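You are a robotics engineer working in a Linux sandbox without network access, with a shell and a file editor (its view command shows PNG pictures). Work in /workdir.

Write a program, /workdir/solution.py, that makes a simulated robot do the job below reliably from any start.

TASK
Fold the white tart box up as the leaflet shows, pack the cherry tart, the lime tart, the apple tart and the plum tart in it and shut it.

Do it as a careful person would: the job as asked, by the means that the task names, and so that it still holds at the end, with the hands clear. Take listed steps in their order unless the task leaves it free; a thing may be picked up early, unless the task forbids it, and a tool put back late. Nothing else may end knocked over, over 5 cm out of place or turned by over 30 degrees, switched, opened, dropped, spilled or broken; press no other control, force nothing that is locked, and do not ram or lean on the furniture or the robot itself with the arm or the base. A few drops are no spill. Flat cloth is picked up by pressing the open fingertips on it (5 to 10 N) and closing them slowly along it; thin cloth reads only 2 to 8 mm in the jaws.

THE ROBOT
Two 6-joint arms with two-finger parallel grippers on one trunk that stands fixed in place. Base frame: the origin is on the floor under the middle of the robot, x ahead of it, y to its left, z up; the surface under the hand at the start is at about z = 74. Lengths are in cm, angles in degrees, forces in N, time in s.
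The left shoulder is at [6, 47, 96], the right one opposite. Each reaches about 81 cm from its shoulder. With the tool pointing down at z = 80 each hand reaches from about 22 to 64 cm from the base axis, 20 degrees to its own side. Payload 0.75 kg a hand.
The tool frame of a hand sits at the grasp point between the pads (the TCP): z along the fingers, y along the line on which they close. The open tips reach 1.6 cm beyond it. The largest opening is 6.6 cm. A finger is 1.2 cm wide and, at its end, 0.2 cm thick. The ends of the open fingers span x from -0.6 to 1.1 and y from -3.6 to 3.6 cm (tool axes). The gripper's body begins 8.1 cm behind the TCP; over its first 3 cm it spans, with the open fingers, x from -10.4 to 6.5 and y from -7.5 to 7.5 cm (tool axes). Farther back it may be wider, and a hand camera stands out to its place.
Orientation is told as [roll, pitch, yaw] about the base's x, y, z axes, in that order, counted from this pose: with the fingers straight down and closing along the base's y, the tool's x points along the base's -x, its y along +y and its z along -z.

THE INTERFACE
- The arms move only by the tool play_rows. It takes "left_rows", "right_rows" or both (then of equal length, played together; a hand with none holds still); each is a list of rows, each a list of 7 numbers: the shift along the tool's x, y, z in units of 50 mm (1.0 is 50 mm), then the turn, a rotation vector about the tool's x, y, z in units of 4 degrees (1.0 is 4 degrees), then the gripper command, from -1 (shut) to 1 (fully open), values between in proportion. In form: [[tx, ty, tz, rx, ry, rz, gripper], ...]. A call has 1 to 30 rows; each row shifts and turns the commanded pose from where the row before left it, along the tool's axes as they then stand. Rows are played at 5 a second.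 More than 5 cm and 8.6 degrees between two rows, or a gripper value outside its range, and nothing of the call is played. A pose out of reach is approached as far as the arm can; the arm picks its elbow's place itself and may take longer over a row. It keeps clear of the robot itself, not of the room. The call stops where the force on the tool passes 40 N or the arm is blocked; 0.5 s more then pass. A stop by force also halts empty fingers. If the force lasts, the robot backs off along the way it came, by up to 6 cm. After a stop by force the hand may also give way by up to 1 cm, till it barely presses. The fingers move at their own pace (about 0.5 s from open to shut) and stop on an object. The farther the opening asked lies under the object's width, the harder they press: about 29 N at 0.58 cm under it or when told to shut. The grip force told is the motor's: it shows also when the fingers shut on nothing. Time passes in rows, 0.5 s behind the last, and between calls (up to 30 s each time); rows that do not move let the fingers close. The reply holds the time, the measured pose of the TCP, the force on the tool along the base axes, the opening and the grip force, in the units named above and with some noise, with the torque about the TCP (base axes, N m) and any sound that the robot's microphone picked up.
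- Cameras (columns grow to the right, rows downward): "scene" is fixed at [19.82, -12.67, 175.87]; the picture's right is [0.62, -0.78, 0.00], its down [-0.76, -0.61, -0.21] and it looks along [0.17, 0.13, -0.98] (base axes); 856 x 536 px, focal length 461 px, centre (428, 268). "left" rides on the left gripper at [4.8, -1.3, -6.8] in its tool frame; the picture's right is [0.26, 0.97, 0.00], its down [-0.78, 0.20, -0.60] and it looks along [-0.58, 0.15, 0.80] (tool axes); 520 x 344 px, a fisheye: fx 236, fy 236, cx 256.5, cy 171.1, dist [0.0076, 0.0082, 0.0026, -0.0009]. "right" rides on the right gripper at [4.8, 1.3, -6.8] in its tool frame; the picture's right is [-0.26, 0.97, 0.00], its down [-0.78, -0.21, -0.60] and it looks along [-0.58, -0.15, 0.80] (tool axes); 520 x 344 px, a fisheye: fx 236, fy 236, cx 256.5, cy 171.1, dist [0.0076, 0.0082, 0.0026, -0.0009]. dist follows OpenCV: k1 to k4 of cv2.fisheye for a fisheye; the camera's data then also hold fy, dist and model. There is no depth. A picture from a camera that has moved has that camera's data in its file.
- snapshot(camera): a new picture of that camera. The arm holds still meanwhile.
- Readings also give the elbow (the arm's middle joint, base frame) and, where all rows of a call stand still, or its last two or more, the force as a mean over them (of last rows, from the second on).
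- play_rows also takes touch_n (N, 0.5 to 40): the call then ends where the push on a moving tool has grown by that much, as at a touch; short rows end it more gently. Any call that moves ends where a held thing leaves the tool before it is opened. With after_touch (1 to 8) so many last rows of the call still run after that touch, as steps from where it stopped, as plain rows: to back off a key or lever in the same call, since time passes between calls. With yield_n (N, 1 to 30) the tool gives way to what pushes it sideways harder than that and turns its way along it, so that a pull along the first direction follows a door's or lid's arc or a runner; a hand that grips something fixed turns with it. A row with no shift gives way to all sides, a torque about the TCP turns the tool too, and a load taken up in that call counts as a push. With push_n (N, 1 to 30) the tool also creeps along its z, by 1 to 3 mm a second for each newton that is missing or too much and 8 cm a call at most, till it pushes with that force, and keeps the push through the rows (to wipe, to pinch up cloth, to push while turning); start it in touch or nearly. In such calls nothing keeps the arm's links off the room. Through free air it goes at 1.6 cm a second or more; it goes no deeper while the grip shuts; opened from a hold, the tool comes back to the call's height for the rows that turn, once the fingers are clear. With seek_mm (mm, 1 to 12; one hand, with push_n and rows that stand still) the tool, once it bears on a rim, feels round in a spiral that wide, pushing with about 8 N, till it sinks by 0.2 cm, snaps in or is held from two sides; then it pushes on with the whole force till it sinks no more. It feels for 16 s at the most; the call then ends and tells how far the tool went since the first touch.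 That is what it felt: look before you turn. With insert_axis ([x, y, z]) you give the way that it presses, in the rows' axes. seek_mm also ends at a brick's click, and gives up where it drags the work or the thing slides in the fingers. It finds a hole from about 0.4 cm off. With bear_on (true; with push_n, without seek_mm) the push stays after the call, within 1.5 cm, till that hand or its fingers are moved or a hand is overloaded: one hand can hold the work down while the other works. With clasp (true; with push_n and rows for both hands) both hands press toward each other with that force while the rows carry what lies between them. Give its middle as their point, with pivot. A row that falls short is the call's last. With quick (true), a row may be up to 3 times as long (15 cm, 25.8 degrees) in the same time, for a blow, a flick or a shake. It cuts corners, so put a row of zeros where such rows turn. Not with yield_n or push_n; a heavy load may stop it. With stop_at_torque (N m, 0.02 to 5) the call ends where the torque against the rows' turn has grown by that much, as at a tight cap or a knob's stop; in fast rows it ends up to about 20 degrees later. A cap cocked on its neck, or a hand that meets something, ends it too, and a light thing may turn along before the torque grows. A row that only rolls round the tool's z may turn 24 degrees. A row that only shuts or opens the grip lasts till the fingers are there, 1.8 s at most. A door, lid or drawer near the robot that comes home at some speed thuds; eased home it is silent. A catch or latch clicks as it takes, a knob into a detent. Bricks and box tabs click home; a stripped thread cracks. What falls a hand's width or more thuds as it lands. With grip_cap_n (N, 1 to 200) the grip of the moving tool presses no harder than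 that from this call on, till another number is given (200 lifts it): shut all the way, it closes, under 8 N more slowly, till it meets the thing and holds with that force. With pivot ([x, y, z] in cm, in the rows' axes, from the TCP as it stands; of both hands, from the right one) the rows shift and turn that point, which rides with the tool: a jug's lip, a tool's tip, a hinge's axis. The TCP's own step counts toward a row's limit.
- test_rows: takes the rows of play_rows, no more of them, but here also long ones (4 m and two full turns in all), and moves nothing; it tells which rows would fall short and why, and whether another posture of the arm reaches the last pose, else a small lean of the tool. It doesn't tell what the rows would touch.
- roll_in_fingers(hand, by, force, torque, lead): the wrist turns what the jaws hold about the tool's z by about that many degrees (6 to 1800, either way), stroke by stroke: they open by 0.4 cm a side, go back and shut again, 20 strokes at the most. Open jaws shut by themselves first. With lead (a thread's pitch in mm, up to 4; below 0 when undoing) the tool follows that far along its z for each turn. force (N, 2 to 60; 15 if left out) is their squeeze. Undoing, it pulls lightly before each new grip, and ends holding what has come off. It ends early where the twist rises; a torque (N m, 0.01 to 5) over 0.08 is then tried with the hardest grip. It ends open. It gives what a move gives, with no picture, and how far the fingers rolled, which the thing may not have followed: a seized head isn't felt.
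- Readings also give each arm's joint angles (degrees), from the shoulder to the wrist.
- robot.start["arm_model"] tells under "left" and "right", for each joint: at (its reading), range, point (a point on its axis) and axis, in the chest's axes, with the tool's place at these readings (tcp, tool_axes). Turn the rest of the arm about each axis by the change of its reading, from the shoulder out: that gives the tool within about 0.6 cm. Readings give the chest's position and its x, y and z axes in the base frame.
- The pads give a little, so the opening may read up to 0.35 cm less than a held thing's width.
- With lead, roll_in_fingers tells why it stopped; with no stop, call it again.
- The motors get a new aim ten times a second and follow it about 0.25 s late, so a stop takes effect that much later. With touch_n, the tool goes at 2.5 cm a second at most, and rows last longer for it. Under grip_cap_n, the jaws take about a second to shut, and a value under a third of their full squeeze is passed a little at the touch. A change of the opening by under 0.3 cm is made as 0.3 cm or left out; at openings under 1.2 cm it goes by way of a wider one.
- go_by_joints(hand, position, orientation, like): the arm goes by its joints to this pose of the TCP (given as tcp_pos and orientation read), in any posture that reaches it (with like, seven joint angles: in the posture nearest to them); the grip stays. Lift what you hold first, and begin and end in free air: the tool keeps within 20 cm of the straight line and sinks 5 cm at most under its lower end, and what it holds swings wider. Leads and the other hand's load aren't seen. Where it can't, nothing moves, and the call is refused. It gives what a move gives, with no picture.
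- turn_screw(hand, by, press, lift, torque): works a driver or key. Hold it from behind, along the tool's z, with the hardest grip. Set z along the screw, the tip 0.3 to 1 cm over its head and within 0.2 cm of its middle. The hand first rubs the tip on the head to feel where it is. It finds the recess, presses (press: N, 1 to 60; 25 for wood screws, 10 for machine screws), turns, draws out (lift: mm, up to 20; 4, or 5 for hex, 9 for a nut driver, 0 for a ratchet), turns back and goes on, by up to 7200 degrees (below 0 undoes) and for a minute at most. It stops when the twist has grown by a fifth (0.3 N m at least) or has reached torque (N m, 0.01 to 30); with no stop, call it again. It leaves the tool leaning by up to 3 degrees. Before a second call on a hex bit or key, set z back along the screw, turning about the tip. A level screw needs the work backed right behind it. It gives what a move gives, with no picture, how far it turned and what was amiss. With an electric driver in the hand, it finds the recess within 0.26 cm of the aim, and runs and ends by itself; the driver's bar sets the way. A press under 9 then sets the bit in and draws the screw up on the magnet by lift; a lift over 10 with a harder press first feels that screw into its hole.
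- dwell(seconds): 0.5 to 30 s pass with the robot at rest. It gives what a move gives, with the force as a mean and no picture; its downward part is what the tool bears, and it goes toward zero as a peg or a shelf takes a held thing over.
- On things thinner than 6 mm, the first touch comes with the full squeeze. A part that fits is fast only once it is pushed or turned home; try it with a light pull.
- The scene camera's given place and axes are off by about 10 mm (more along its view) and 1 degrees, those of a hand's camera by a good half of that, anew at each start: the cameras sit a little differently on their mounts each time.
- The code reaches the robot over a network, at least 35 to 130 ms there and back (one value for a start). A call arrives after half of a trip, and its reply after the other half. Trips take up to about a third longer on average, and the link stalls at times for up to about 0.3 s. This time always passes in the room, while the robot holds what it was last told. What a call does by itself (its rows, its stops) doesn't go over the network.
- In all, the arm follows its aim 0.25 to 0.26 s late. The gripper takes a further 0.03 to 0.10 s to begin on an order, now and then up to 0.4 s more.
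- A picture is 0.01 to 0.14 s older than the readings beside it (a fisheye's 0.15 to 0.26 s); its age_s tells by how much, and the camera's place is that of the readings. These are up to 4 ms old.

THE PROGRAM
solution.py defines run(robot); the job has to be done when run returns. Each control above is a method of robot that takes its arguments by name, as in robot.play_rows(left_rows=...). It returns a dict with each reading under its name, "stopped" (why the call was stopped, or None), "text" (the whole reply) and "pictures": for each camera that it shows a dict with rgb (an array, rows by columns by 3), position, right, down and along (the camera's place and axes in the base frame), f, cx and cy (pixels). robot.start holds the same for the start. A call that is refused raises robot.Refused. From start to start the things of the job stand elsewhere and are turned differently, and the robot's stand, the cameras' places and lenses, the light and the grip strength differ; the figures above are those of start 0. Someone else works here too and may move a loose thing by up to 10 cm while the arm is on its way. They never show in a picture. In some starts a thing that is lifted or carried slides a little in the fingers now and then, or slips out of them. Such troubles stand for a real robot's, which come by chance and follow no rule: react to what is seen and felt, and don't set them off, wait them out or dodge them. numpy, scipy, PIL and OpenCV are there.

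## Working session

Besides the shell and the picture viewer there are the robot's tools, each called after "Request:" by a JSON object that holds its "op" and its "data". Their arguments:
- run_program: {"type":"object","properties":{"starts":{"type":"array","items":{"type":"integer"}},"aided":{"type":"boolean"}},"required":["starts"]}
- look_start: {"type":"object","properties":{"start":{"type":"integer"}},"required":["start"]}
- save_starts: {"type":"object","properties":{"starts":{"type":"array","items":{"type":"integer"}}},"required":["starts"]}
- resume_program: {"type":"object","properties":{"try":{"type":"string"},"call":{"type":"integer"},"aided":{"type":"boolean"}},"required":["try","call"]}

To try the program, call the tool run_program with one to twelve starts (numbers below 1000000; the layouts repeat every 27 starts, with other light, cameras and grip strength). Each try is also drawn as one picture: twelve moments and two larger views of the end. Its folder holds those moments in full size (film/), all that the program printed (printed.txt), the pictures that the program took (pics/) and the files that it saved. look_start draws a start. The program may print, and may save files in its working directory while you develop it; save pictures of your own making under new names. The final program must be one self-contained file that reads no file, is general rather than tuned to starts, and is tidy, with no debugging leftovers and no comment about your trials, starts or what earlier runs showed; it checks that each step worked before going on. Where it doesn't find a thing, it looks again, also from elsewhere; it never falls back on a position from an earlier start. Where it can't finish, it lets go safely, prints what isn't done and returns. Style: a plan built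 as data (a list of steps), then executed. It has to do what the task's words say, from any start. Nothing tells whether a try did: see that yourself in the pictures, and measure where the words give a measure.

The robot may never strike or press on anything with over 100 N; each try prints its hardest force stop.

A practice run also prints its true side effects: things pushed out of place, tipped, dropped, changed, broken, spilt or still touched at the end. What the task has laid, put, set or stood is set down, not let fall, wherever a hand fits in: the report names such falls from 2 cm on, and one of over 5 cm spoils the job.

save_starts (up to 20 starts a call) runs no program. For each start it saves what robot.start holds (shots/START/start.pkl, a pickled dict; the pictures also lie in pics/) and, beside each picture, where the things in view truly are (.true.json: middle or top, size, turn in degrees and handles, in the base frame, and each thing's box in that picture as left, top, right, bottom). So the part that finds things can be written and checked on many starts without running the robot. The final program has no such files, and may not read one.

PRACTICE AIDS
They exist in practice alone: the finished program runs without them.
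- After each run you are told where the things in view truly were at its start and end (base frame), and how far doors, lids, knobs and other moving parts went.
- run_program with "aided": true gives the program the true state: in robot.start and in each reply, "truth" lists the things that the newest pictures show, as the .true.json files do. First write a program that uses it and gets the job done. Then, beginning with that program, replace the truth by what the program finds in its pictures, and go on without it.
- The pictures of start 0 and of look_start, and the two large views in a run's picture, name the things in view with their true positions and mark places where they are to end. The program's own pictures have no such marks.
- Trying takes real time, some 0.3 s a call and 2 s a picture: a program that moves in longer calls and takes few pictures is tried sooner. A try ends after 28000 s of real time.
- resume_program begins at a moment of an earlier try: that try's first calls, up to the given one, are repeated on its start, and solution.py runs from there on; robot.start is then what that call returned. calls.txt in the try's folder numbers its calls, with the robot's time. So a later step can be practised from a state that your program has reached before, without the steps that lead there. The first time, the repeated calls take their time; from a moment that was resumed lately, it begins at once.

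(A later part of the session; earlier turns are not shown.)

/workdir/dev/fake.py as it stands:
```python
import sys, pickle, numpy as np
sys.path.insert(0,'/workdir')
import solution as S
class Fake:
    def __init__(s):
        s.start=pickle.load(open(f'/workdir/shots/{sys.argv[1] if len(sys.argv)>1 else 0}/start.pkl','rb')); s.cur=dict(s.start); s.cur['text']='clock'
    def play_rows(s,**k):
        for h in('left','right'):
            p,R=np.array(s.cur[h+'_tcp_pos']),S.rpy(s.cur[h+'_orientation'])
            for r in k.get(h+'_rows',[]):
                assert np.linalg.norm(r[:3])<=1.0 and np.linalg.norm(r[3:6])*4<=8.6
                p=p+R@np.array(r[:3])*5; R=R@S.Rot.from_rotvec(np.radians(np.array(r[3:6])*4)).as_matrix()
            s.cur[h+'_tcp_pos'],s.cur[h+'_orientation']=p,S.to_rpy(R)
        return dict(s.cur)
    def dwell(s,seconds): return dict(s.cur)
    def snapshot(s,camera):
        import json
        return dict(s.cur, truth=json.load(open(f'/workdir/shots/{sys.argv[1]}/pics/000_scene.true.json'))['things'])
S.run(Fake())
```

View /tmp/m.png

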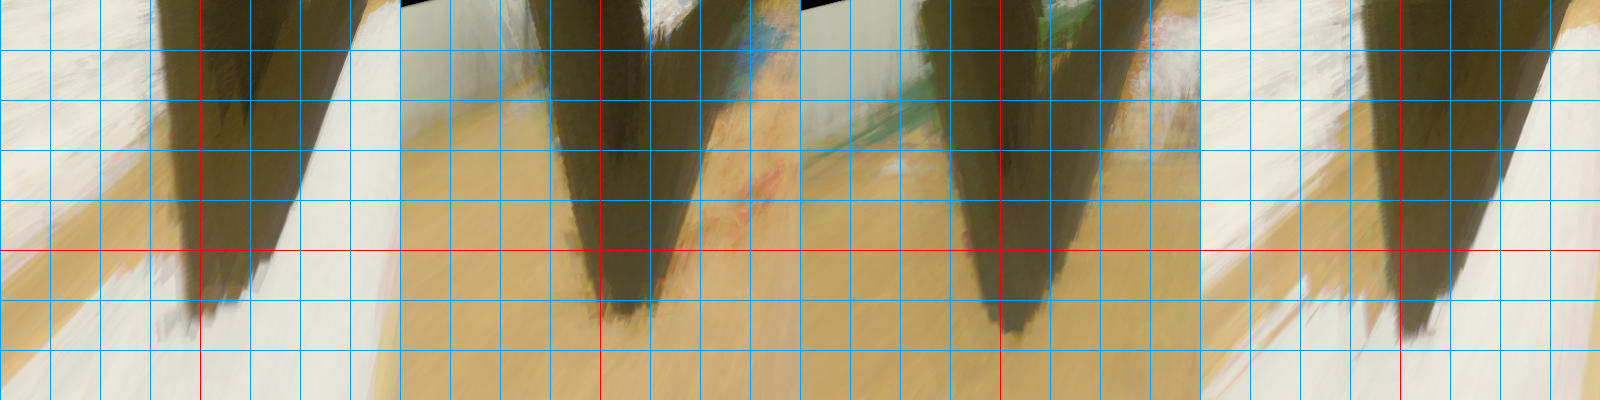

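```bash
cd /workdir/dev; ls -la; wc -l *.py; cat base.py kin.py shape.py
```

```text
total 980
drwxr-xr-x 2 agent agent   4096 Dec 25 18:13 .
drwxr-xr-x 7 agent agent   4096 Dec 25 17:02 ..
-rw-r--r-- 1 agent agent 839974 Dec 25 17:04 avg.png
-rw-r--r-- 1 agent agent   2013 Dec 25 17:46 base.py
-rw-r--r-- 1 agent agent   5769 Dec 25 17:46 bot.py
-rw-r--r-- 1 agent agent   3531 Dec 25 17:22 bot0.py
-rw-r--r-- 1 agent agent    949 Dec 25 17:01 e1.py
-rw-r--r-- 1 agent agent   1219 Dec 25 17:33 e10.py
-rw-r--r-- 1 agent agent   1541 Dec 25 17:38 e11.py
-rw-r--r-- 1 agent agent   1587 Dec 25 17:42 e12.py
-rw-r--r-- 1 agent agent   1203 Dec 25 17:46 e13.py
-rw-r--r-- 1 agent agent   1330 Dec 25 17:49 e14.py
-rw-r--r-- 1 agent agent   1457 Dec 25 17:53 e15.py
-rw-r--r-- 1 agent agent   1529 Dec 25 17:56 e16.py
-rw-r--r-- 1 agent agent   1154 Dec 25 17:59 e17.py
-rw-r--r-- 1 agent agent   1500 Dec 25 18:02 e18.py
-rw-r--r-- 1 agent agent   1197 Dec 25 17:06 e2.py
-rw-r--r-- 1 agent agent    792 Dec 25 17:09 e3.py
-rw-r--r-- 1 agent agent   1075 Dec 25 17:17 e4.py
-rw-r--r-- 1 agent agent   1108 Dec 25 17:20 e5.py
-rw-r--r-- 1 agent agent    816 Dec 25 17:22 e6.py
-rw-r--r-- 1 agent agent    851 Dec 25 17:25 e7.py
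-rw-r--r-- 1 agent agent   1195 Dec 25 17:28 e8.py
-rw-r--r-- 1 agent agent    625 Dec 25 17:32 e9.py
-rw-r--r-- 1 agent agent    960 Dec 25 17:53 fake.py
-rw-r--r-- 1 agent agent   1318 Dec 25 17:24 kin.py
-rw-r--r-- 1 agent agent  21162 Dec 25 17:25 log.pkl
-rwxr-xr-x 1 agent agent    127 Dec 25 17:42 mk.sh
-rw-r--r-- 1 agent agent    942 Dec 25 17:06 mont.py
-rw-r--r-- 1 agent agent   2153 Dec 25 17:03 ortho.py
-rw-r--r-- 1 agent agent    843 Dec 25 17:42 shape.py
-rw-r--r-- 1 agent agent   7873 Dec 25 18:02 state.pkl
-rw-r--r-- 1 agent agent   1193 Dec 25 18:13 tipcal.py
   37 base.py
   96 bot.py
   61 bot0.py
   21 e1.py
   18 e10.py
   25 e11.py
   25 e12.py
   19 e13.py
   20 e14.py
   22 e15.py
   22 e16.py
   18 e17.py
   24 e18.py
   20 e2.py
   16 e3.py
   15 e4.py
   22 e5.py
   14 e6.py
   13 e7.py
   19 e8.py
   10 e9.py
   19 fake.py
   23 kin.py
   19 mont.py
   39 ortho.py
   18 shape.py
   22 tipcal.py
  677 total
import json, pickle, time
import numpy as np, cv2
from scipy.spatial.transform import Rotation as Rot
np.set_printoptions(precision=2, suppress=True, linewidth=200)
R0 = np.diag([-1., 1., -1.])
def rpy(o): return Rot.from_euler('xyz', o, degrees=True).as_matrix() @ R0
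def to_rpy(R): return Rot.from_matrix(R @ R0).as_euler('xyz', degrees=True)
def rot(axis, deg):
    axis = np.array(axis, float); return Rot.from_rotvec(axis / np.linalg.norm(axis) * np.radians(deg)).as_matrix()
def project(pic, P):
    P = np.atleast_2d(np.array(P, float)) - pic['position']
    x, y, z = P @ pic['right'], P @ pic['down'], P @ pic['along']
    if pic.get('model') == 'fisheye':
        r = np.hypot(x, y) + 1e-12; th = np.arctan2(r, z); k = pic['dist']
        d = th * (1 + k[0]*th**2 + k[1]*th**4 + k[2]*th**6 + k[3]*th**8)
        return np.c_[pic['cx'] + pic['f'] * d * x / r, pic['cy'] + pic['fy'] * d * y / r]
    return np.c_[pic['cx'] + pic['f'] * x / z, pic['cy'] + pic['f'] * y / z]
def rays(pic, uv):
    uv = np.atleast_2d(np.array(uv, float))
    x = (uv[:, 0] - pic['cx']) / pic['f']; y = (uv[:, 1] - pic['cy']) / pic.get('fy', pic['f'])
    z = np.ones(len(x))
    if pic.get('model') == 'fisheye':
        d = np.hypot(x, y) + 1e-12; th = d.copy(); k = pic['dist']
        for _ in range(8): th = d / (1 + k[0]*th**2 + k[1]*th**4 + k[2]*th**6 + k[3]*th**8)
        x, y, z = x / d * np.sin(th), y / d * np.sin(th), np.cos(th)
    return np.outer(x, pic['right']) + np.outer(y, pic['down']) + np.outer(z, pic['along'])
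def on_plane(pic, uv, z):
    r = rays(pic, uv); t = (z - pic['position'][2]) / r[:, 2]
    return np.array(pic['position']) + r * t[:, None]
import builtins, os
def print(*a):
    if 'runs' in os.getcwd() or not os.path.exists('/workdir/dev/fake.py') or os.getcwd() != '/workdir/dev':
        with open('log.txt', 'a') as f: builtins.print(*a, file=f)
    else: builtins.print(*a)
def variant(n):
    try: return int(os.getcwd().split('start')[-1]) // 27 % n
    except Exception: return 0
UP, FORE, HAND = 30.59, 30.0, 19.97
def ik(h, p, R):
    """joint angles (deg) as the robot reads them; None when out of reach"""
    sg = 1 if h == 'left' else -1
    w = np.array(p) - HAND * R[:, 2] - [6, 47 * sg, 96]
    az = np.arctan2(w[1], w[0]); r = np.hypot(w[0], w[1]); d = np.linalg.norm(w)
    if d > UP + FORE: return None
    a = np.arctan2(r, w[2]) - np.arccos((UP**2 + d*d - FORE**2) / (2*UP*d))
    f = a + np.pi - np.arccos((UP**2 + FORE**2 - d*d) / (2*UP*FORE))
    F = rot([0,0,1], np.degrees(az)) @ rot([0,1,0], np.degrees(f))
    M = F.T @ R
    j4, j5, j6 = Rot.from_matrix(M).as_euler('ZYZ', degrees=True)
    j2 = np.degrees(a) - 11.3
    return np.array([-sg * np.degrees(az), j2, np.degrees(f) - j2, -sg * j4, j5, -sg * -j6 * -1]), d
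def jac(h, p, R):
    """6x6 Jacobian (cm, rad) for the joints as they are read"""
    sg = 1 if h == 'left' else -1
    q = ik(h, p, R)[0]; S = np.array([6, 47 * sg, 96.]); Z = np.array([0, 0, 1.])
    A = rot(Z, -sg * q[0]); n = A @ [0, 1, 0]
    E = S + UP * (A @ rot([0,1,0], q[1] + 11.3) @ Z); F = A @ rot([0,1,0], q[1] + q[2]); Wp = E + FORE * (F @ Z)
    ax = [-sg * Z, n, n, -sg * (F @ Z), F @ rot(Z, -sg * q[3]) @ [0, 1, 0], -sg * R[:, 2]]
    pt = [S, S, E, Wp, Wp, Wp]
    return np.array([np.r_[np.cross(a, p - o), a] for a, o in zip(ax, pt)]).T
def spheres(p, R, w):
    S = []
    for s in (-1, 1):
        for z, t, r in ((1.2, .2, .5), (0, .4, .7), (-1.5, .7, .9), (-3, 1., 1.2), (-5, 1.4, 1.6), (-7, 1.7, 1.9)):
            S.append([.25, s * (w / 2 + t), z, r])
    S += [[0, y, -9.5, 1.9] for y in (-6, -4, -2, 0, 2, 4, 6)]
    S += [[0, 0, z, 3.6] for z in (-12, -15, -18, -21)]
    S += [[-8, 0, -9.8, 2.8], [-5, 0, -11.5, 2.], [4.8, 0, -8, 2.2], [4.5, 0, -10, 2.2]]
    S = np.array(S)
    return p + S[:, :3] @ R.T, S[:, 3]
def gap(a, b):
    (P, r), (Q, q) = spheres(*a), spheres(*b)
    D = np.linalg.norm(P[:, None] - Q[None], axis=2) - r[:, None] - q[None]
    i, j = np.unravel_index(D.argmin(), D.shape)
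    return D.min(), i, j
def floor_gap(a):
    P, r = spheres(*a); k = [i for i in range(len(r)) if i not in (0, 1, 2, 6, 7, 8)]
    return (P[k, 2] - r[k]).min() - 74
```

```bash
cd /workdir/dev; cat bot.py fake.py mk.sh mont.py; cat e18.py
```

```text
STIFF = np.radians(1) / np.array([1.2, 4.3, 3.2, .45, 1.2, .3]) / 100   # rad per N cm
BAND = np.radians([.24, .52, .38, .15, .1, .25])
def unit(v): v = np.array(v, float); return v / np.linalg.norm(v)
def tool(z, y):
    z = unit(z); y = np.array(y, float); y = unit(y - z * (y @ z))
    return np.c_[np.cross(y, z), y, z]
def lean(az, tilt):
    a, t = np.radians(az), np.radians(tilt)
    return np.array([np.cos(a) * np.sin(t), np.sin(a) * np.sin(t), -np.cos(t)])
def heading(az): return np.array([np.cos(np.radians(az)), np.sin(np.radians(az)), 0])
def expm(v): return Rot.from_rotvec(v).as_matrix()
def logm(R): return Rot.from_matrix(R).as_rotvec()
def W_(p, R, tip=(0, 0, 1.6), w=None, F=(0, 0, 0), n=1):
    return dict(p=np.array(p, float) - R @ np.array(tip, float), R=R, tip=np.array(tip, float), w=w, F=np.array(F, float), n=n)
class Hand:
    def __init__(s, name, L):
        s.name = name; s.width = L[name + '_width']; s.trim = np.zeros(6); s.slack = np.zeros(6); s.sync(L)
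    def sync(s, L):
        s.read(L); s.aim = s.want = (s.p, s.R); s.F = np.zeros(3)
    def read(s, L): s.p, s.R = np.array(L[s.name + '_tcp_pos'], float), rpy(L[s.name + '_orientation'])
    def rows(s, way, step, turn):
        out = []; s.path = []
        for w in way:
            p0, R0_ = s.want; F0 = s.F; tip = w['tip']
            t0, t1 = p0 + R0_ @ tip, w['p'] + w['R'] @ tip
            rv = logm(R0_.T @ w['R'])
            n = max(w['n'], int(np.ceil(np.linalg.norm(t1 - t0) / step)), int(np.ceil(np.degrees(np.linalg.norm(rv)) / turn)))
            if w['w'] is not None: s.width = w['w']
            q0 = ik(s.name, p0, R0_)
            for i in range(1, n + 1):
                R = R0_ @ expm(rv * i / n); p = t0 + (t1 - t0) * i / n - R @ tip; F = F0 + (w['F'] - F0) * i / n
                q = ik(s.name, p, R)
                if q is None or q[1] > 60. or q[0][1] > 69 or q[0][4] > 124 or abs(q[0][5]) > 172 or q[0][4] < 8: print('   !!REACH', s.name, p, q)
                if q0 is not None: s.slack = np.clip(s.slack + (q[0] - q0[0]) / .12, -1, 1)
                q0 = q
                J = jac(s.name, p, R); s.path.append((p, R, s.width))
                d = J @ (STIFF * (J.T @ np.r_[F, np.cross(R @ tip, F)]) + BAND * s.slack + s.trim)
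                ap, aR = p + d[:3], expm(d[3:]) @ R
                dp, dr = s.aim[1].T @ (ap - s.aim[0]), np.degrees(logm(s.aim[1].T @ aR))
                k = max(1, np.linalg.norm(dp) / 4.95, np.linalg.norm(dr) / 8.5); dp, dr = dp / k, dr / k
                out.append([*(dp / 5), *(dr / 4), float(np.clip(s.width / 3.3 - 1, -1, 1))])
                s.aim = (s.aim[0] + s.aim[1] @ dp, s.aim[1] @ expm(np.radians(dr)))
            s.want = (w['p'], w['R']); s.F = w['F']; s.tip = tip
        return out
class Bot:
    def __init__(s, robot, state=None):
        s.r = robot; s.last = robot.start; s.n = 0; s.saved = {}
        s.h = {h: Hand(h, s.last) for h in ('left', 'right')}
        if state:
            s.n = state[1]
            for h, d in pickle.load(open(f'/workdir/runs/{state[0]}/state.pkl', 'rb'))[state[1]].items(): s.h[h].__dict__.update(d)
    def save(s):
        s.saved[s.n] = {h: dict(s.h[h].__dict__) for h in s.h}; pickle.dump(s.saved, open('state.pkl', 'wb'))
    def go(s, left=None, right=None, step=3.5, turn=7., hold=0, verbose=True, **kw):
        plans = {h: s.h[h].rows(w, step, turn) for h, w in (('left', left), ('right', right)) if w}
        n = max(len(p) for p in plans.values()) + hold
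        P = {h: s.h[h].path if h in plans else [(*s.h[h].want, s.h[h].width)] for h in s.h}
        g = min((gap(P['left'][min(i, len(P['left']) - 1)], P['right'][min(i, len(P['right']) - 1)]) + (i,) for i in range(n)))
        if g[0] < 1.5: print('   !!GAP', s.n + 1, g)
        for h in plans:
            f = min(floor_gap(a) for a in P[h])
            if f < .7: print('   !!FLOOR', s.n + 1, h, f)
        for p in plans.values(): p.extend([[0] * 6 + [p[-1][6]]] * (n - len(p)))
        for i in range(0, n, 30):
            s.last = s.r.play_rows(**{h + '_rows': [[float(v) for v in r] for r in p[i:i + 30]] for h, p in plans.items()}, **kw)
            s.n += 1
            extra = [l for l in s.last['text'].split('\n') if not l.startswith(('clock', 'left_', 'right_', 'chest', 'left joints', 'right joints', 'stops so'))]
            if extra: print('   !!', extra)
            if s.last['stopped']: break
        for h in s.h: s.h[h].read(s.last)
        for h in plans:
            if verbose: s.show(h)
            if s.last['stopped']: s.h[h].sync(s.last)
        s.save()
        return s.last
    def settle(s, h):
        """take the standing error of a hand in free air into its trim"""
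        H = s.h[h]; e = np.r_[H.want[0] - H.p, logm(H.want[1] @ H.R.T)]
        H.trim = H.trim + np.linalg.solve(jac(h, *H.want), e)
    frame = (np.zeros(3), np.eye(3))
    def show(s, h):
        L = s.last; H = s.h[h]; c, B = s.frame
        f = lambda p, R: B.T @ (p + R @ H.tip - c)
        print(f"[{s.n}] t={L['clock']:.1f} {h[0]} want {f(*H.want)} got {f(H.p, H.R)} drot {np.degrees(logm(H.R @ H.want[1].T)).round(1)} F {(B.T @ L[h+'_wrist_force']).round(1)} T {(B.T @ L[h+'_torque']).round(2)} w {L[h+'_width']} gf {L[h+'_finger_force']}")
    def snap(s, cam):
        r = s.r.snapshot(camera=cam); s.n += 1; s.save()
        s.truth = r.get('truth')
        return r['pictures'][cam]
    def status(s, cams=('scene',)):
        T = {}
        for c in cams:
            s.snap(c)
            for t in s.truth or []: T[t['name']] = t
        b = T.get('white tart box')
        print(f'   [{s.n}] TRUTH', b and (b['centre'], b['yaw'], b['tilt']), {n[15:]: t['now'] for n, t in T.items() if 'now' in t and n.startswith('white') and abs(t['now']) > 0.3})
        return T
import sys, pickle, numpy as np
sys.path.insert(0,'/workdir')
import solution as S
class Fake:
    def __init__(s):
        s.start=pickle.load(open(f'/workdir/shots/{sys.argv[1] if len(sys.argv)>1 else 0}/start.pkl','rb')); s.cur=dict(s.start); s.cur['text']='clock'
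    def play_rows(s,**k):
        for h in('left','right'):
            p,R=np.array(s.cur[h+'_tcp_pos']),S.rpy(s.cur[h+'_orientation'])
            for r in k.get(h+'_rows',[]):
                assert np.linalg.norm(r[:3])<=1.0 and np.linalg.norm(r[3:6])*4<=8.6
                p=p+R@np.array(r[:3])*5; R=R@S.Rot.from_rotvec(np.radians(np.array(r[3:6])*4)).as_matrix()
            s.cur[h+'_tcp_pos'],s.cur[h+'_orientation']=p,S.to_rpy(R)
        return dict(s.cur)
    def dwell(s,seconds): return dict(s.cur)
    def snapshot(s,camera):
        import json
        return dict(s.cur, truth=json.load(open(f'/workdir/shots/{sys.argv[1]}/pics/000_scene.true.json'))['things'])
S.run(Fake())
#!/bin/bash
cd /workdir/dev; cat base.py kin.py shape.py bot.py $1 > ../solution.py; python3 fake.py ${2:-0} | grep '!!'; date
import sys, glob
from PIL import Image, ImageDraw
# usage: mont.py run cols width [crop=l,t,r,b] patterns...
run, cols, w = sys.argv[1], int(sys.argv[2]), int(sys.argv[3])
run = sorted(glob.glob(f'/workdir/runs/{run}*'))[-1]
crop = None; fs = []
for a in sys.argv[4:]:
    if a.startswith('crop='): crop = tuple(map(int, a[5:].split(','))) if a[5:] else None
    else: fs += [(f, crop) for f in sorted(glob.glob(f'{run}/pics/{a}.png') or glob.glob(f'{run}/{a}.png'))]
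ims = []
for f, c in fs:
    im = Image.open(f).convert('RGB')
    if c: im = im.crop(c)
    im = im.resize((w, int(im.height * w / im.width)), Image.LANCZOS)
    ImageDraw.Draw(im).text((3, 3), f.split('/')[-1], fill=(0, 255, 255)); ims.append(im)
h = max(i.height for i in ims); rows = -(-len(ims) // cols)
M = Image.new('RGB', (cols * w, rows * h))
for k, im in enumerate(ims): M.paste(im, ((k % cols) * w, (k // cols) * h))
M.save('/tmp/m.png'); print(M.size, len(ims))
def run(robot):
    b = Bot(robot, ('022_start67', 30)); h = 'right'
    P, N = 12, 18
    c = np.array([37.4, 4.0, 74.]); B = rot([0,0,1], -17); b.frame = (c, B)
    W = lambda u, v, z=0: b.frame[0] + b.frame[1] @ np.array([u, v, z])
    def R(phi): return b.frame[1] @ rot([0, 1, 0], -phi) @ tool(lean(90, 12), [-1, 0, 0])
    def L(u, z, phi, w, wt=0, F=0, n=1, v=-4): return W_(W(u, v, z), R(phi), [-.5, wt / 2, 1.6], w, [0, 0, -F], n)
    def st():
        T = b.status(('right',)); t = T['white tart box']; b.frame = (np.r_[t['centre'][:2], 74.], rot([0, 0, 1], t['yaw'] + 180))
        return T['white tart box left side']['now']
    phi = -2; th = 20
    for k in range(3):
        b.go(right=[L(10.5, 6, phi, 6.6), L(10.5, .8, phi, 6.6, n=3), L(10.5, .4, phi, 6.6, F=N, n=3)], hold=1)
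        w = 5.15 * np.cos(np.radians(th))
        r = b.go(right=[L(8.3, .4, phi, 0., w, F=N, n=4)], hold=1, grip_cap_n=P); b.status((h,))
        w = r[h + '_width']
        if w < 1: break
        b.go(right=[L(8.3, .4, phi + 47, 0., w, F=N)], turn=7, hold=0); st()
        b.go(right=[L(7.6, .6, phi + 47, 6.6, 6.6, F=2, n=3)], hold=1)
        b.go(right=[L(7, 6, 30, 6.6, 6.6, n=3), L(7, 7, 0, 6.6, 6.6)], hold=1); th = st()
    for a in (0, 20, 35, 48):
        b.go(right=[L(8.15, 1., 0, 0, n=2)], hold=1)
        b.go(right=[L(8.15 - np.sin(np.radians(a)), .2 + np.cos(np.radians(a)), a, 0, n=2)], hold=1); st()
        b.go(right=[L(8.15, 1., a, 6.6, n=2), L(8.15, 1., 0, 6.6, n=2)], hold=1); st()
```

```bash
cd /workdir; ls; ls start0/pics; ls runs; cat shots/13/pics/000_scene.true.json | head -c 6000; cat dev/ortho.py dev/tipcal.py
```

```text
dev
pics
runs
shots
solution.py
start0
000_left.json
000_left.png
000_right.json
000_right.png
000_scene.json
000_scene.png
003_start0
004_start0
005_start0
006_start0
007_start0
008_start0
009_start0
010_start1
010_start2
010_start3
010_start4
011_start0
012_start0
013_start0
014_start0
015_start108
015_start27
015_start54
015_start81
016_start100
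016_start19
016_start46
016_start73
017_start13
018_start13
019_start13
020_start13
021_start13
021_start40
021_start67
022_start67
023_start67
{"time_s": 0.0, "things": [{"name": "white tart box", "centre": [38.8, 4.7, 74.1], "size": [16.3, 16.3, 0.3], "yaw": 166.0, "tilt": 0, "foot_top_z": [74.0, 74.3], "box": [388, 185, 476, 273]}, {"name": "cherry tart", "centre": [36.0, 32.2, 74.9], "size": [5.3, 5.3, 1.8], "yaw": -83.0, "tilt": 0, "foot_top_z": [74.0, 75.8]}, {"name": "white tart box inside", "top": [38.8, 4.6, 74.3], "size": [13.6, 12.6], "yaw": 166.0}, {"name": "lime tart", "centre": [40.4, -31.6, 74.9], "size": [5.3, 5.3, 1.8], "yaw": 25.0, "tilt": 0, "foot_top_z": [74.0, 75.8], "box": [506, 370, 533, 397]}, {"name": "apple tart", "centre": [67.8, 19.0, 74.9], "size": [5.3, 5.3, 1.8], "yaw": 132.0, "tilt": 0, "foot_top_z": [74.0, 75.8], "box": [512, 103, 537, 127]}, {"name": "plum tart", "centre": [50.7, -27.3, 74.9], "size": [5.3, 5.3, 1.8], "yaw": 105.0, "tilt": 0, "foot_top_z": [74.0, 75.8], "box": [542, 328, 568, 355]}, {"name": "white tart box right front ear", "centre": [31.1, 17.8, 74.1], "handles": [[32.1, 19.9, 74.1]], "moves": "turns", "axis": [0.97, -0.25, 0.0], "pivot": [30.3, 15.0, 74.1], "now": -0.0, "shut_open": [90.0, 0.0], "box": [363, 178, 387, 205]}, {"name": "white tart box right side", "centre": [28.4, 7.4, 74.1], "moves": "turns", "axis": [0.25, 0.97, 0.0], "pivot": [30.9, 6.7, 74.1], "now": -0.0, "shut_open": [90.0, 0.0], "box": [365, 201, 402, 276]}, {"name": "white tart box front wall", "centre": [41.5, 15.1, 74.1], "moves": "turns", "axis": [0.97, -0.25, 0.0], "pivot": [40.8, 12.6, 74.1], "now": -0.0, "shut_open": [90.0, 0.0], "box": [386, 163, 463, 199]}, {"name": "white tart box wall top", "centre": [42.2, 17.9, 74.1], "moves": "turns",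 "axis": [0.97, -0.25, 0.0], "pivot": [42.1, 17.6, 74.1], "now": -0.0, "shut_open": [90.0, 0.0], "box": [405, 161, 457, 173]}, {"name": "white tart box inner wall", "centre": [42.9, 20.7, 74.1], "handles": [[43.3, 22.3, 74.1]], "moves": "turns", "axis": [0.97, -0.25, 0.0], "pivot": [42.3, 18.2, 74.1], "now": -0.0, "shut_open": [90.0, 0.0], "box": [383, 140, 456, 170]}, {"name": "white tart box right back ear", "centre": [25.8, -3.0, 74.1], "handles": [[25.7, -5.2, 74.1]], "moves": "turns", "axis": [-0.97, 0.25, 0.0], "pivot": [26.4, -0.2, 74.1], "now": 0.0, "shut_open": [90.0, 0.0], "box": [379, 272, 406, 303]}, {"name": "white tart box lid", "centre": [33.6, -15.6, 74.1], "moves": "turns", "axis": [-0.97, 0.25, 0.0], "pivot": [35.5, -8.1, 74.1], "now": 0.0, "shut_open": [90.0, 0.0], "box": [409, 292, 499, 362]}, {"name": "white tart box back wall", "centre": [36.2, -5.7, 74.1], "moves": "turns", "axis": [-0.97, 0.25, 0.0], "pivot": [36.8, -3.2, 74.1], "now": -0.0, "shut_open": [90.0, 0.0], "box": [403, 269, 434, 294]}, {"name": "white tart box left front ear", "centre": [51.8, 12.5, 74.1], "handles": [[51.4, 14.9, 74.1]], "moves": "turns", "axis": [0.97, -0.25, 0.0], "pivot": [51.2, 9.6, 74.1], "now": -0.0, "shut_open": [90.0, 0.0], "box": [459, 158, 485, 186]}, {"name": "white tart box right lid wing", "centre": [24.2, -13.5, 74.1], "handles": [[22.4, -14.2, 74.1]], "moves": "turns", "axis": [0.25, 0.97, 0.0], "pivot": [26.2, -13.7, 74.1], "now": 0.0, "shut_open": [90.0, 0.0], "box": [394, 300, 422, 366]}]}from base import *
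from PIL import Image
def truth(i):
    T={}
    for c in ['scene','left','right']:
        for t in json.load(open(f'../shots/{i}/pics/000_{c}.true.json'))['things']: T[t['name']]=t
    return T
S=25
def ortho(pic,c,yaw,z=74.3):
    u=np.arange(-17,17,1/S); v=np.arange(-37,23,1/S)
    V,U=np.meshgrid(v,u)
    a=np.radians(yaw+180)
    P=np.c_[c[0]+U.ravel()*np.cos(a)-V.ravel()*np.sin(a), c[1]+U.ravel()*np.sin(a)+V.ravel()*np.cos(a), np.full(U.size,z)]
    uv=project(pic,P).astype(np.float32).reshape(*U.shape,2)
    return cv2.remap(pic['rgb'],uv[...,0],uv[...,1],cv2.INTER_CUBIC)
if __name__=='__main__':
    ims=[]
    p=json.load(open('../runs/003_start0/pics/005_scene.json')); p['rgb']=np.array(Image.open('../runs/003_start0/pics/005_scene.png'))
    ref=ortho(p,[47.6,12.5],-176)
    def feat(im):
        im=im.astype(np.float32); return np.clip((im[...,2]+1)/(im[...,0]+10),0,1)*(im.mean(2)>70)
    fr=cv2.GaussianBlur(feat(ref),(0,0),3)
    for i in range(27):
        d=pickle.load(open(f'../shots/{i}/start.pkl','rb')); b=truth(i)['white tart box']
        im=ortho(d['pictures']['scene'],b['centre'],b['yaw'])
        ok=(cv2.erode((im.max(2)>85).astype(np.uint8),np.ones((25,25)))>0)
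        f=cv2.GaussianBlur(feat(im),(0,0),3)
        W=np.eye(2,3,dtype=np.float32)
        try:
            for sg in (25,8,0.1):
                cc,W=cv2.findTransformECC(cv2.GaussianBlur(fr,(0,0),sg),cv2.GaussianBlur(f,(0,0),sg),W,cv2.MOTION_AFFINE,(3,30,1e-5),ok.astype(np.uint8),1)
        except Exception as e: print(i,'fail'); continue
        print(i,round(cc,3),np.round(W.ravel(),3).tolist())
        if cc<0.9: continue
        w=cv2.warpAffine(im,W,im.shape[1::-1],flags=cv2.INTER_CUBIC+cv2.WARP_INVERSE_MAP).astype(np.float32)
        k=cv2.warpAffine(ok.astype(np.float32),W,im.shape[1::-1],flags=cv2.WARP_INVERSE_MAP)
        g=np.median(w[(fr>0.7)&(k>0.9)],0); ims.append((w/g*200,k*d['pictures']['scene']['f']**2/ (d['pictures']['scene']['position'][2]-74)**2))
    A=sum(w*k[...,None] for w,k in ims)/(sum(k for w,k in ims)[...,None]+1e-6)
    Image.fromarray(np.clip(A,0,255).astype(np.uint8)).save('avg.png')
exec(open('base.py').read())
import glob
from PIL import Image
# average all start pictures of each hand camera after warping to a common tool-frame view (plane y=+-3.3)
out=[]
for h in ('left','right'):
  for sy in (-1,1):
    acc=[]
    for s in range(27):
        st=pickle.load(open(f'/workdir/shots/{s}/start.pkl','rb')); pic=st['pictures'][h]
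        p,R=np.array(st[h+'_tcp_pos']),rpy(st[h+'_orientation'])
        if s<2 and sy==1: print(h,R.T@(pic['position']-p),R.T@pic['right'],R.T@pic['along'],pic['f'],pic['cx'],pic['cy'],pic['rgb'].shape)
        X,Z=np.meshgrid(np.linspace(-4,4,400),np.linspace(-5,3,400))
        P=np.c_[X.ravel(),np.full(X.size,sy*3.3),Z.ravel()]@R.T+p
        uv=project(pic,P).astype(np.float32).reshape(400,400,2)
        im=cv2.remap(pic['rgb'],uv[...,0],uv[...,1],cv2.INTER_LINEAR).astype(float)
        acc.append(im)
    a=np.clip((np.median(acc,0)/255)**.5*255,0,255).astype(np.uint8).copy()
    for k in range(-4,5):
        cv2.line(a,(200+50*k,0),(200+50*k,399),(255,0,0) if k==0 else (0,160,255),1); cv2.line(a,(0,250+50*k),(399,250+50*k),(255,0,0) if k==0 else (0,160,255),1)
    out.append(a)
Image.fromarray(np.hstack(out)).save('/tmp/m.png')
```

View /workdir/start0/pics/000_scene.png

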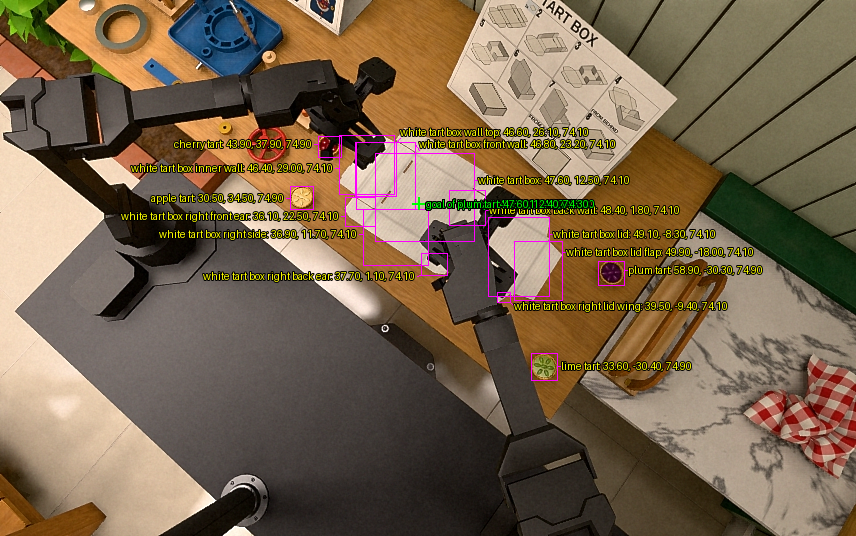

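View /workdir/dev/avg.png

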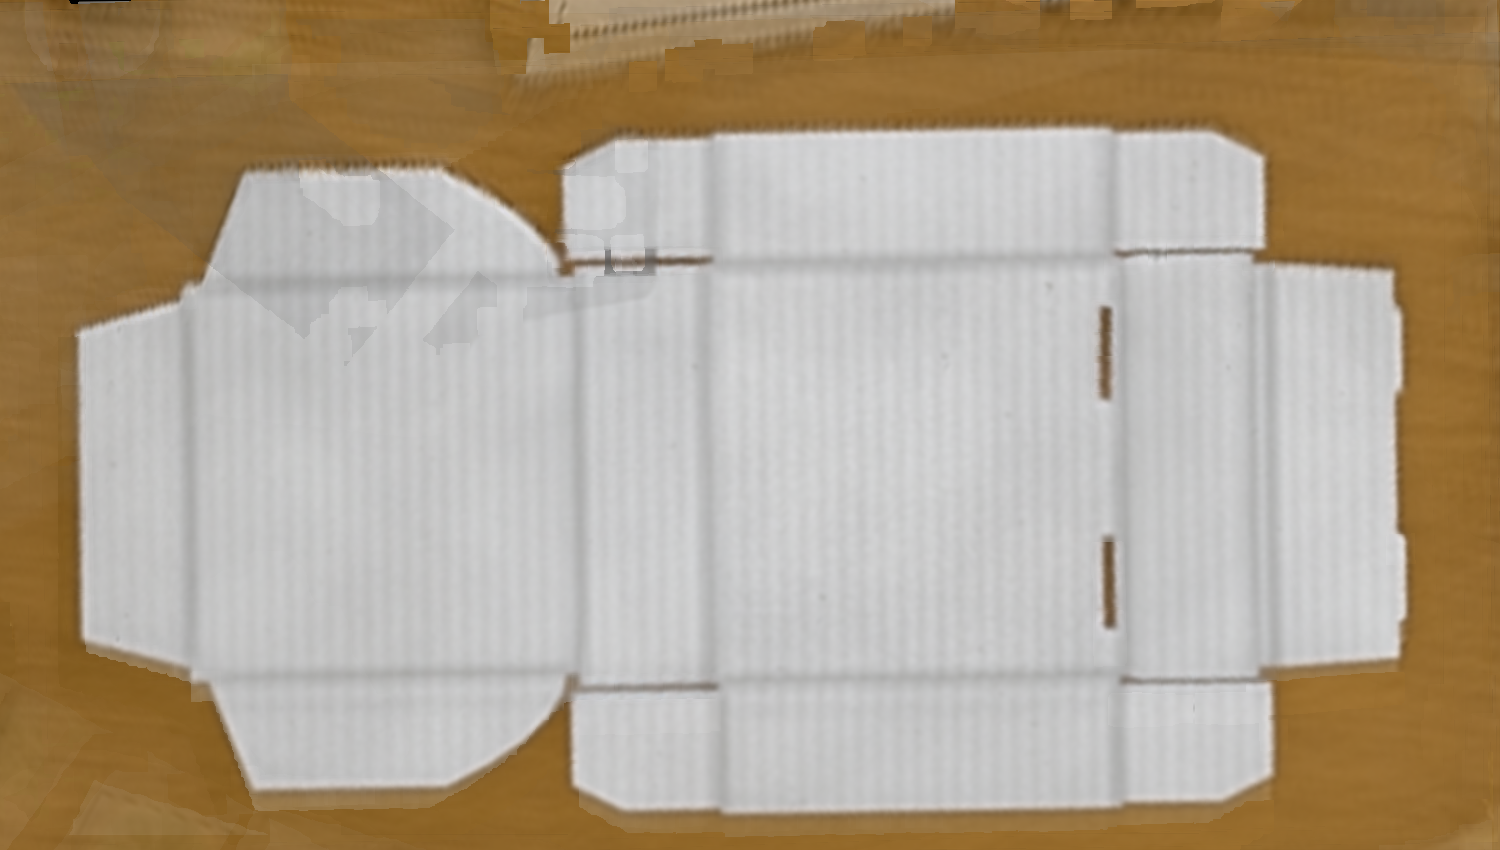

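```bash
cd /workdir; ls runs/003_start0/pics runs/004_start0/pics runs/023_start67 runs/023_start67/pics; ls pics | head; cat runs/023_start67/log.txt | cut -c1-220 | head -70
```

```text
runs/003_start0/pics:
000_left.json
000_left.png
000_right.json
000_right.png
000_scene.json
000_scene.png
005_scene.json
005_scene.png
007_left.json
007_left.png
009_left.json
009_left.png
012_left.json
012_left.png
014_left.json
014_left.png
017_right.json
017_right.png

runs/004_start0/pics:
000_left.json
000_left.png
000_right.json
000_right.png
000_scene.json
000_scene.png
001_scene.json
001_scene.png
005_scene.json
005_scene.png
006_left.json
006_left.png
007_right.json
007_right.png
015_scene.json
015_scene.png
016_left.json
016_left.png
017_right.json
017_right.png
019_left.json
019_left.png
021_left.json
021_left.png
023_left.json
023_left.png
026_left.json
026_left.png
028_left.json
028_left.png
030_left.json
030_left.png
032_left.json
032_left.png
033_scene.json
033_scene.png
034_right.json
034_right.png

runs/023_start67:
calls.txt
film
film.png
log.txt
pics
printed.txt
solution.py
state.pkl

runs/023_start67/pics:
039_right.json
039_right.png
043_right.json
043_right.png
045_right.json
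045_right.png
049_right.json
049_right.png
052_right.json
052_right.png
055_right.json
055_right.png
058_right.json
058_right.png
062_right.json
062_right.png
064_right.json
064_right.png
068_right.json
068_right.png
071_right.json
071_right.png
074_right.json
074_right.png
077_right.json
077_right.png
079_right.json
079_right.png
083_right.json
083_right.png
085_right.json
085_right.png
089_right.json
089_right.png
092_right.json
092_right.png
[31] t=44.3 r want [10.5 -4.   0.4] got [10.59 -4.11  0.34] drot [-0.4  0.4  0.2] F [-1.5 -2.7 27.4] T [-0.26  0.99  0.06] w 6.61 gf 0.4
[32] t=45.9 r want [ 8.3 -4.   0.4] got [ 7.73 -4.05  0.42] drot [-0.9  0.5  1. ] F [-6.6 -8.1 27.6] T [-0.31  1.   -0.15] w 5.53 gf 10.9
   [33] TRUTH ([37.5, 4.0, 74.1], 163.0, 0) {'left side': 20.0, 'back wall': 0.4}
[34] t=47.9 r want [ 8.3 -4.   0.4] got [ 8.03 -3.66  0.45] drot [ 1.6  1.7 -1.4] F [-0.8  1.1 24.2] T [ 0.31  0.42 -0.26] w 4.38 gf 11.0
   [35] TRUTH ([37.5, 4.0, 74.1], 163.0, 0) {'left side': 65.2}
[36] t=49.3 r want [ 7.6 -4.   0.6] got [ 8.16 -3.85  0.79] drot [ 0.1  0.  -0.3] F [2.3 5.8 0.3] T [0.07 0.08 0.01] w 6.51 gf 0.0
[37] t=51.7 r want [ 7. -4.  7.] got [ 7.39 -4.06  6.94] drot [-0.1  0.   0.2] F [-4.5 -7.8  0.6] T [ 0.01 -0.05 -0.07] w 6.58 gf 0.0
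   [38] TRUTH ([37.1, 3.9, 74.1], 163.0, 0) {'left side': 30.0}
[39] t=53.9 r want [10.5 -4.   0.4] got [10.78 -4.11  0.34] drot [-0.4  0.6  0.1] F [-0.1 -0.3 26.3] T [-0.28  1.01  0.05] w 6.61 gf 0.2
[40] t=55.5 r want [ 8.3 -4.   0.4] got [ 7.78 -4.05  0.44] drot [-0.9  0.8  1.1] F [-6.6 -6.7 29.9] T [-0.31  0.94  0.02] w 4.9 gf 11.5
   [41] TRUTH ([37.2, 3.9, 74.1], 163.0, 0) {'left side': 30.2, 'back wall': 0.4, 'front wall': 0.4, 'lid': -0.4}
[42] t=57.5 r want [ 8.3 -4.   0.4] got [ 8.02 -3.71  0.43] drot [ 1.4  1.8 -1.1] F [-0.7  1.7 24.9] T [ 0.25  0.33 -0.1 ] w 3.74 gf 10.9
   [43] TRUTH ([37.2, 3.9, 74.1], 163.0, 0) {'left side': 79.2, 'front wall': 0.4}
[44] t=58.9 r want [ 7.6 -4.   0.6] got [ 8.   -4.06  0.8 ] drot [-0.4 -0.  -0.5] F [0.9 0.9 1.1] T [0.11 0.05 0.  ] w 6.54 gf 0.1
[45] t=61.2 r want [ 7. -4.  7.] got [ 7.3  -3.99  6.92] drot [0.  0.1 0.4] F [-4.6 -8.2  1.1] T [ 0.01 -0.08 -0.07] w 6.61 gf 0.0
   [46] TRUTH ([36.8, 3.7, 74.1], 163.0, 0) {'left side': 37.4}
[47] t=63.5 r want [10.5 -4.   0.4] got [10.64 -4.14  0.35] drot [-0.4  0.5  0.3] F [-1.3 -2.2 26.4] T [-0.24  0.98  0.11] w 6.61 gf 0.0
[48] t=65.2 r want [ 8.3 -4.   0.4] got [ 7.52 -4.05  0.44] drot [-1.   0.8  1.5] F [-3.7 -0.8 28.8] T [-0.33  0.66  0.  ] w 4.13 gf 7.9
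   [49] TRUTH ([36.9, 3.8, 74.1], 163.0, 0) {'left side': 45.2, 'back wall': 0.4, 'front wall': 0.5, 'lid': -0.4}
[50] t=67.4 r want [ 8.3 -4.   0.4] got [ 6.8  -3.78 -0.48] drot [0.2 2.3 0.6] F [-2.   3.7 18.7] T [ 0.08  0.01 -0.05] w 0.32 gf 8.0
   [51] TRUTH ([37.1, 3.7, 74.1], 163.0, 0) {'left side': 130.7, 'front wall': 0.4}
[52] t=68.8 r want [ 7.6 -4.   0.6] got [ 7.89 -3.78  0.84] drot [-0.   0.1 -0.1] F [-0.8 -1.2  0.9] T [-0.    0.15 -0.02] w 6.58 gf 0.1
[53] t=71.2 r want [ 7. -4.  7.] got [ 7.29 -4.02  6.94] drot [ 0.  -0.2  0.1] F [-5.1 -9.   0.4] T [ 0.05 -0.07 -0.06] w 6.61 gf 0.0
   [54] TRUTH ([36.9, 3.6, 74.1], 163.0, 0) {'left side': 66.2, 'front wall': 0.4}
[55] t=72.4 r want [ 8.15 -4.    1.  ] got [ 8.31 -4.04  0.88] drot [-0.   0.2  0.2] F [-1.1 -2.9  1.3] T [ 0.06 -0.06  0.  ] w 4.17 gf 0.0
[56] t=73.6 r want [ 8.15 -4.    1.2 ] got [ 8.23 -4.13  0.78] drot [-0.3  0.5  0.3] F [ 3.7  7.1 -0.6] T [-0.05  0.04  0.01] w 1.23 gf 1.2
   [57] TRUTH ([36.4, 3.6, 74.1], 164.0, 0) {'left side': 77.1}
[58] t=75.2 r want [ 8.15 -4.    1.  ] got [ 8.38 -4.09  0.56] drot [-0.   0.3  0.3] F [ 3.1  5.3 -2. ] T [-0.01 -0.04 -0.04] w 6.61 gf 0.0
   [59] TRUTH ([36.5, 3.6, 74.1], 165.0, 0) {'left side': 66.3}
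[60] t=76.4 r want [ 8.15 -4.    1.  ] got [ 8.38 -3.88  1.05] drot [-0.1  0.1  0.2] F [-1.8 -3.9  1. ] T [-0.02  0.1   0.  ] w 4.17 gf 0.0
[61] t=78.2 r want [ 7.81 -4.    1.14] got [ 8.05 -4.05  0.82] drot [-0.5  0.1  0. ] F [ 2.3  7.  -0.9] T [-0.11  0.1  -0.04] w 0.21 gf 22.8
   [62] TRUTH ([36.2, 3.4, 74.2], 167.0, 0) {'left side': 108.1}
[63] t=80.0 r want [ 8.15 -4.    1.  ] got [ 8.52 -4.07  0.97] drot [-0.  -0.2  0.1] F [-4.6 -8.1  3.2] T [ 0.04 -0.05 -0.05] w 6.61 gf 0.0
   [64] TRUTH ([34.7, 3.8, 74.1], 167.0, 0) {'left side': 66.2}
[65] t=81.2 r want [ 8.15 -4.    1.  ] got [ 8.45 -4.16  0.53] drot [-0.2  0.1  0.3] F [ 4.5  8.9 -3.1] T [-0.02  0.09  0.07] w 4.06 gf 0.1
[66] t=83.0 r want [ 7.58 -4.    1.02] got [ 7.83 -3.93  1.1 ] drot [-0.  -0.2  0.1] F [0.6 0.4 2.5] T [0.13 0.12 0.07] w 0.21 gf 23.0
   [67] TRUTH ([34.2, 3.8, 74.3], 169.0, 1) {'left side': 121.7}
[68] t=85.2 r want [ 8.15 -4.    1.  ] got [ 8.63 -4.09  0.97] drot [ 0.1 -0.2  0.2] F [-3.9 -6.6  2.3] T [-0.   -0.05 -0.02] w 6.61 gf 0.0
   [69] TRUTH ([32.8, 4.1, 74.1], 169.0, 0) {'left side': 66.3}
[70] t=86.5 r want [ 8.15 -4.    1.  ] got [ 8.56 -4.16  0.53] drot [-0.3  0.2  0. ] F [ 2.7  6.2 -3.4] T [-0.01  0.05  0.01] w 4.06 gf 0.1
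[71] t=89.3 r want [ 7.41 -4.    0.87] got [ 7.8  -3.92  1.03] drot [ 0.1 -0.2 -0.2] F [-0.4  0.1  2.5] T [ 0.17  0.17 -0.02] w 0.24 gf 12.4
   [72] TRUTH ([32.4, 4.0, 74.2], 170.0, 0) {'left side': 133.5, 'back wall': -0.6, 'left front ear': -0.6, 'front wall': 0.4}
   !!FLOOR 73 right -0.5545584161204857
[73] t=92.0 r want [ 8.15 -4.    1.  ] got [ 8.51 -4.11  1.03] drot [ 0.1 -0.2 -0.1] F [-3.7 -5.6  1.8] T [ 0.02 -0.03 -0.04] w 6.61 gf 0.2
   [74] TRUTH ([30.7, 4.2, 74.1], 172.0, 0) {'left side': 71.4, 'left front ear': -0.6}
```

```bash
cd /workdir/dev; python3 mont.py 003 2 780 '00[79]_left' '01[24]_left'
```

```text
(1560, 1032) 4
```

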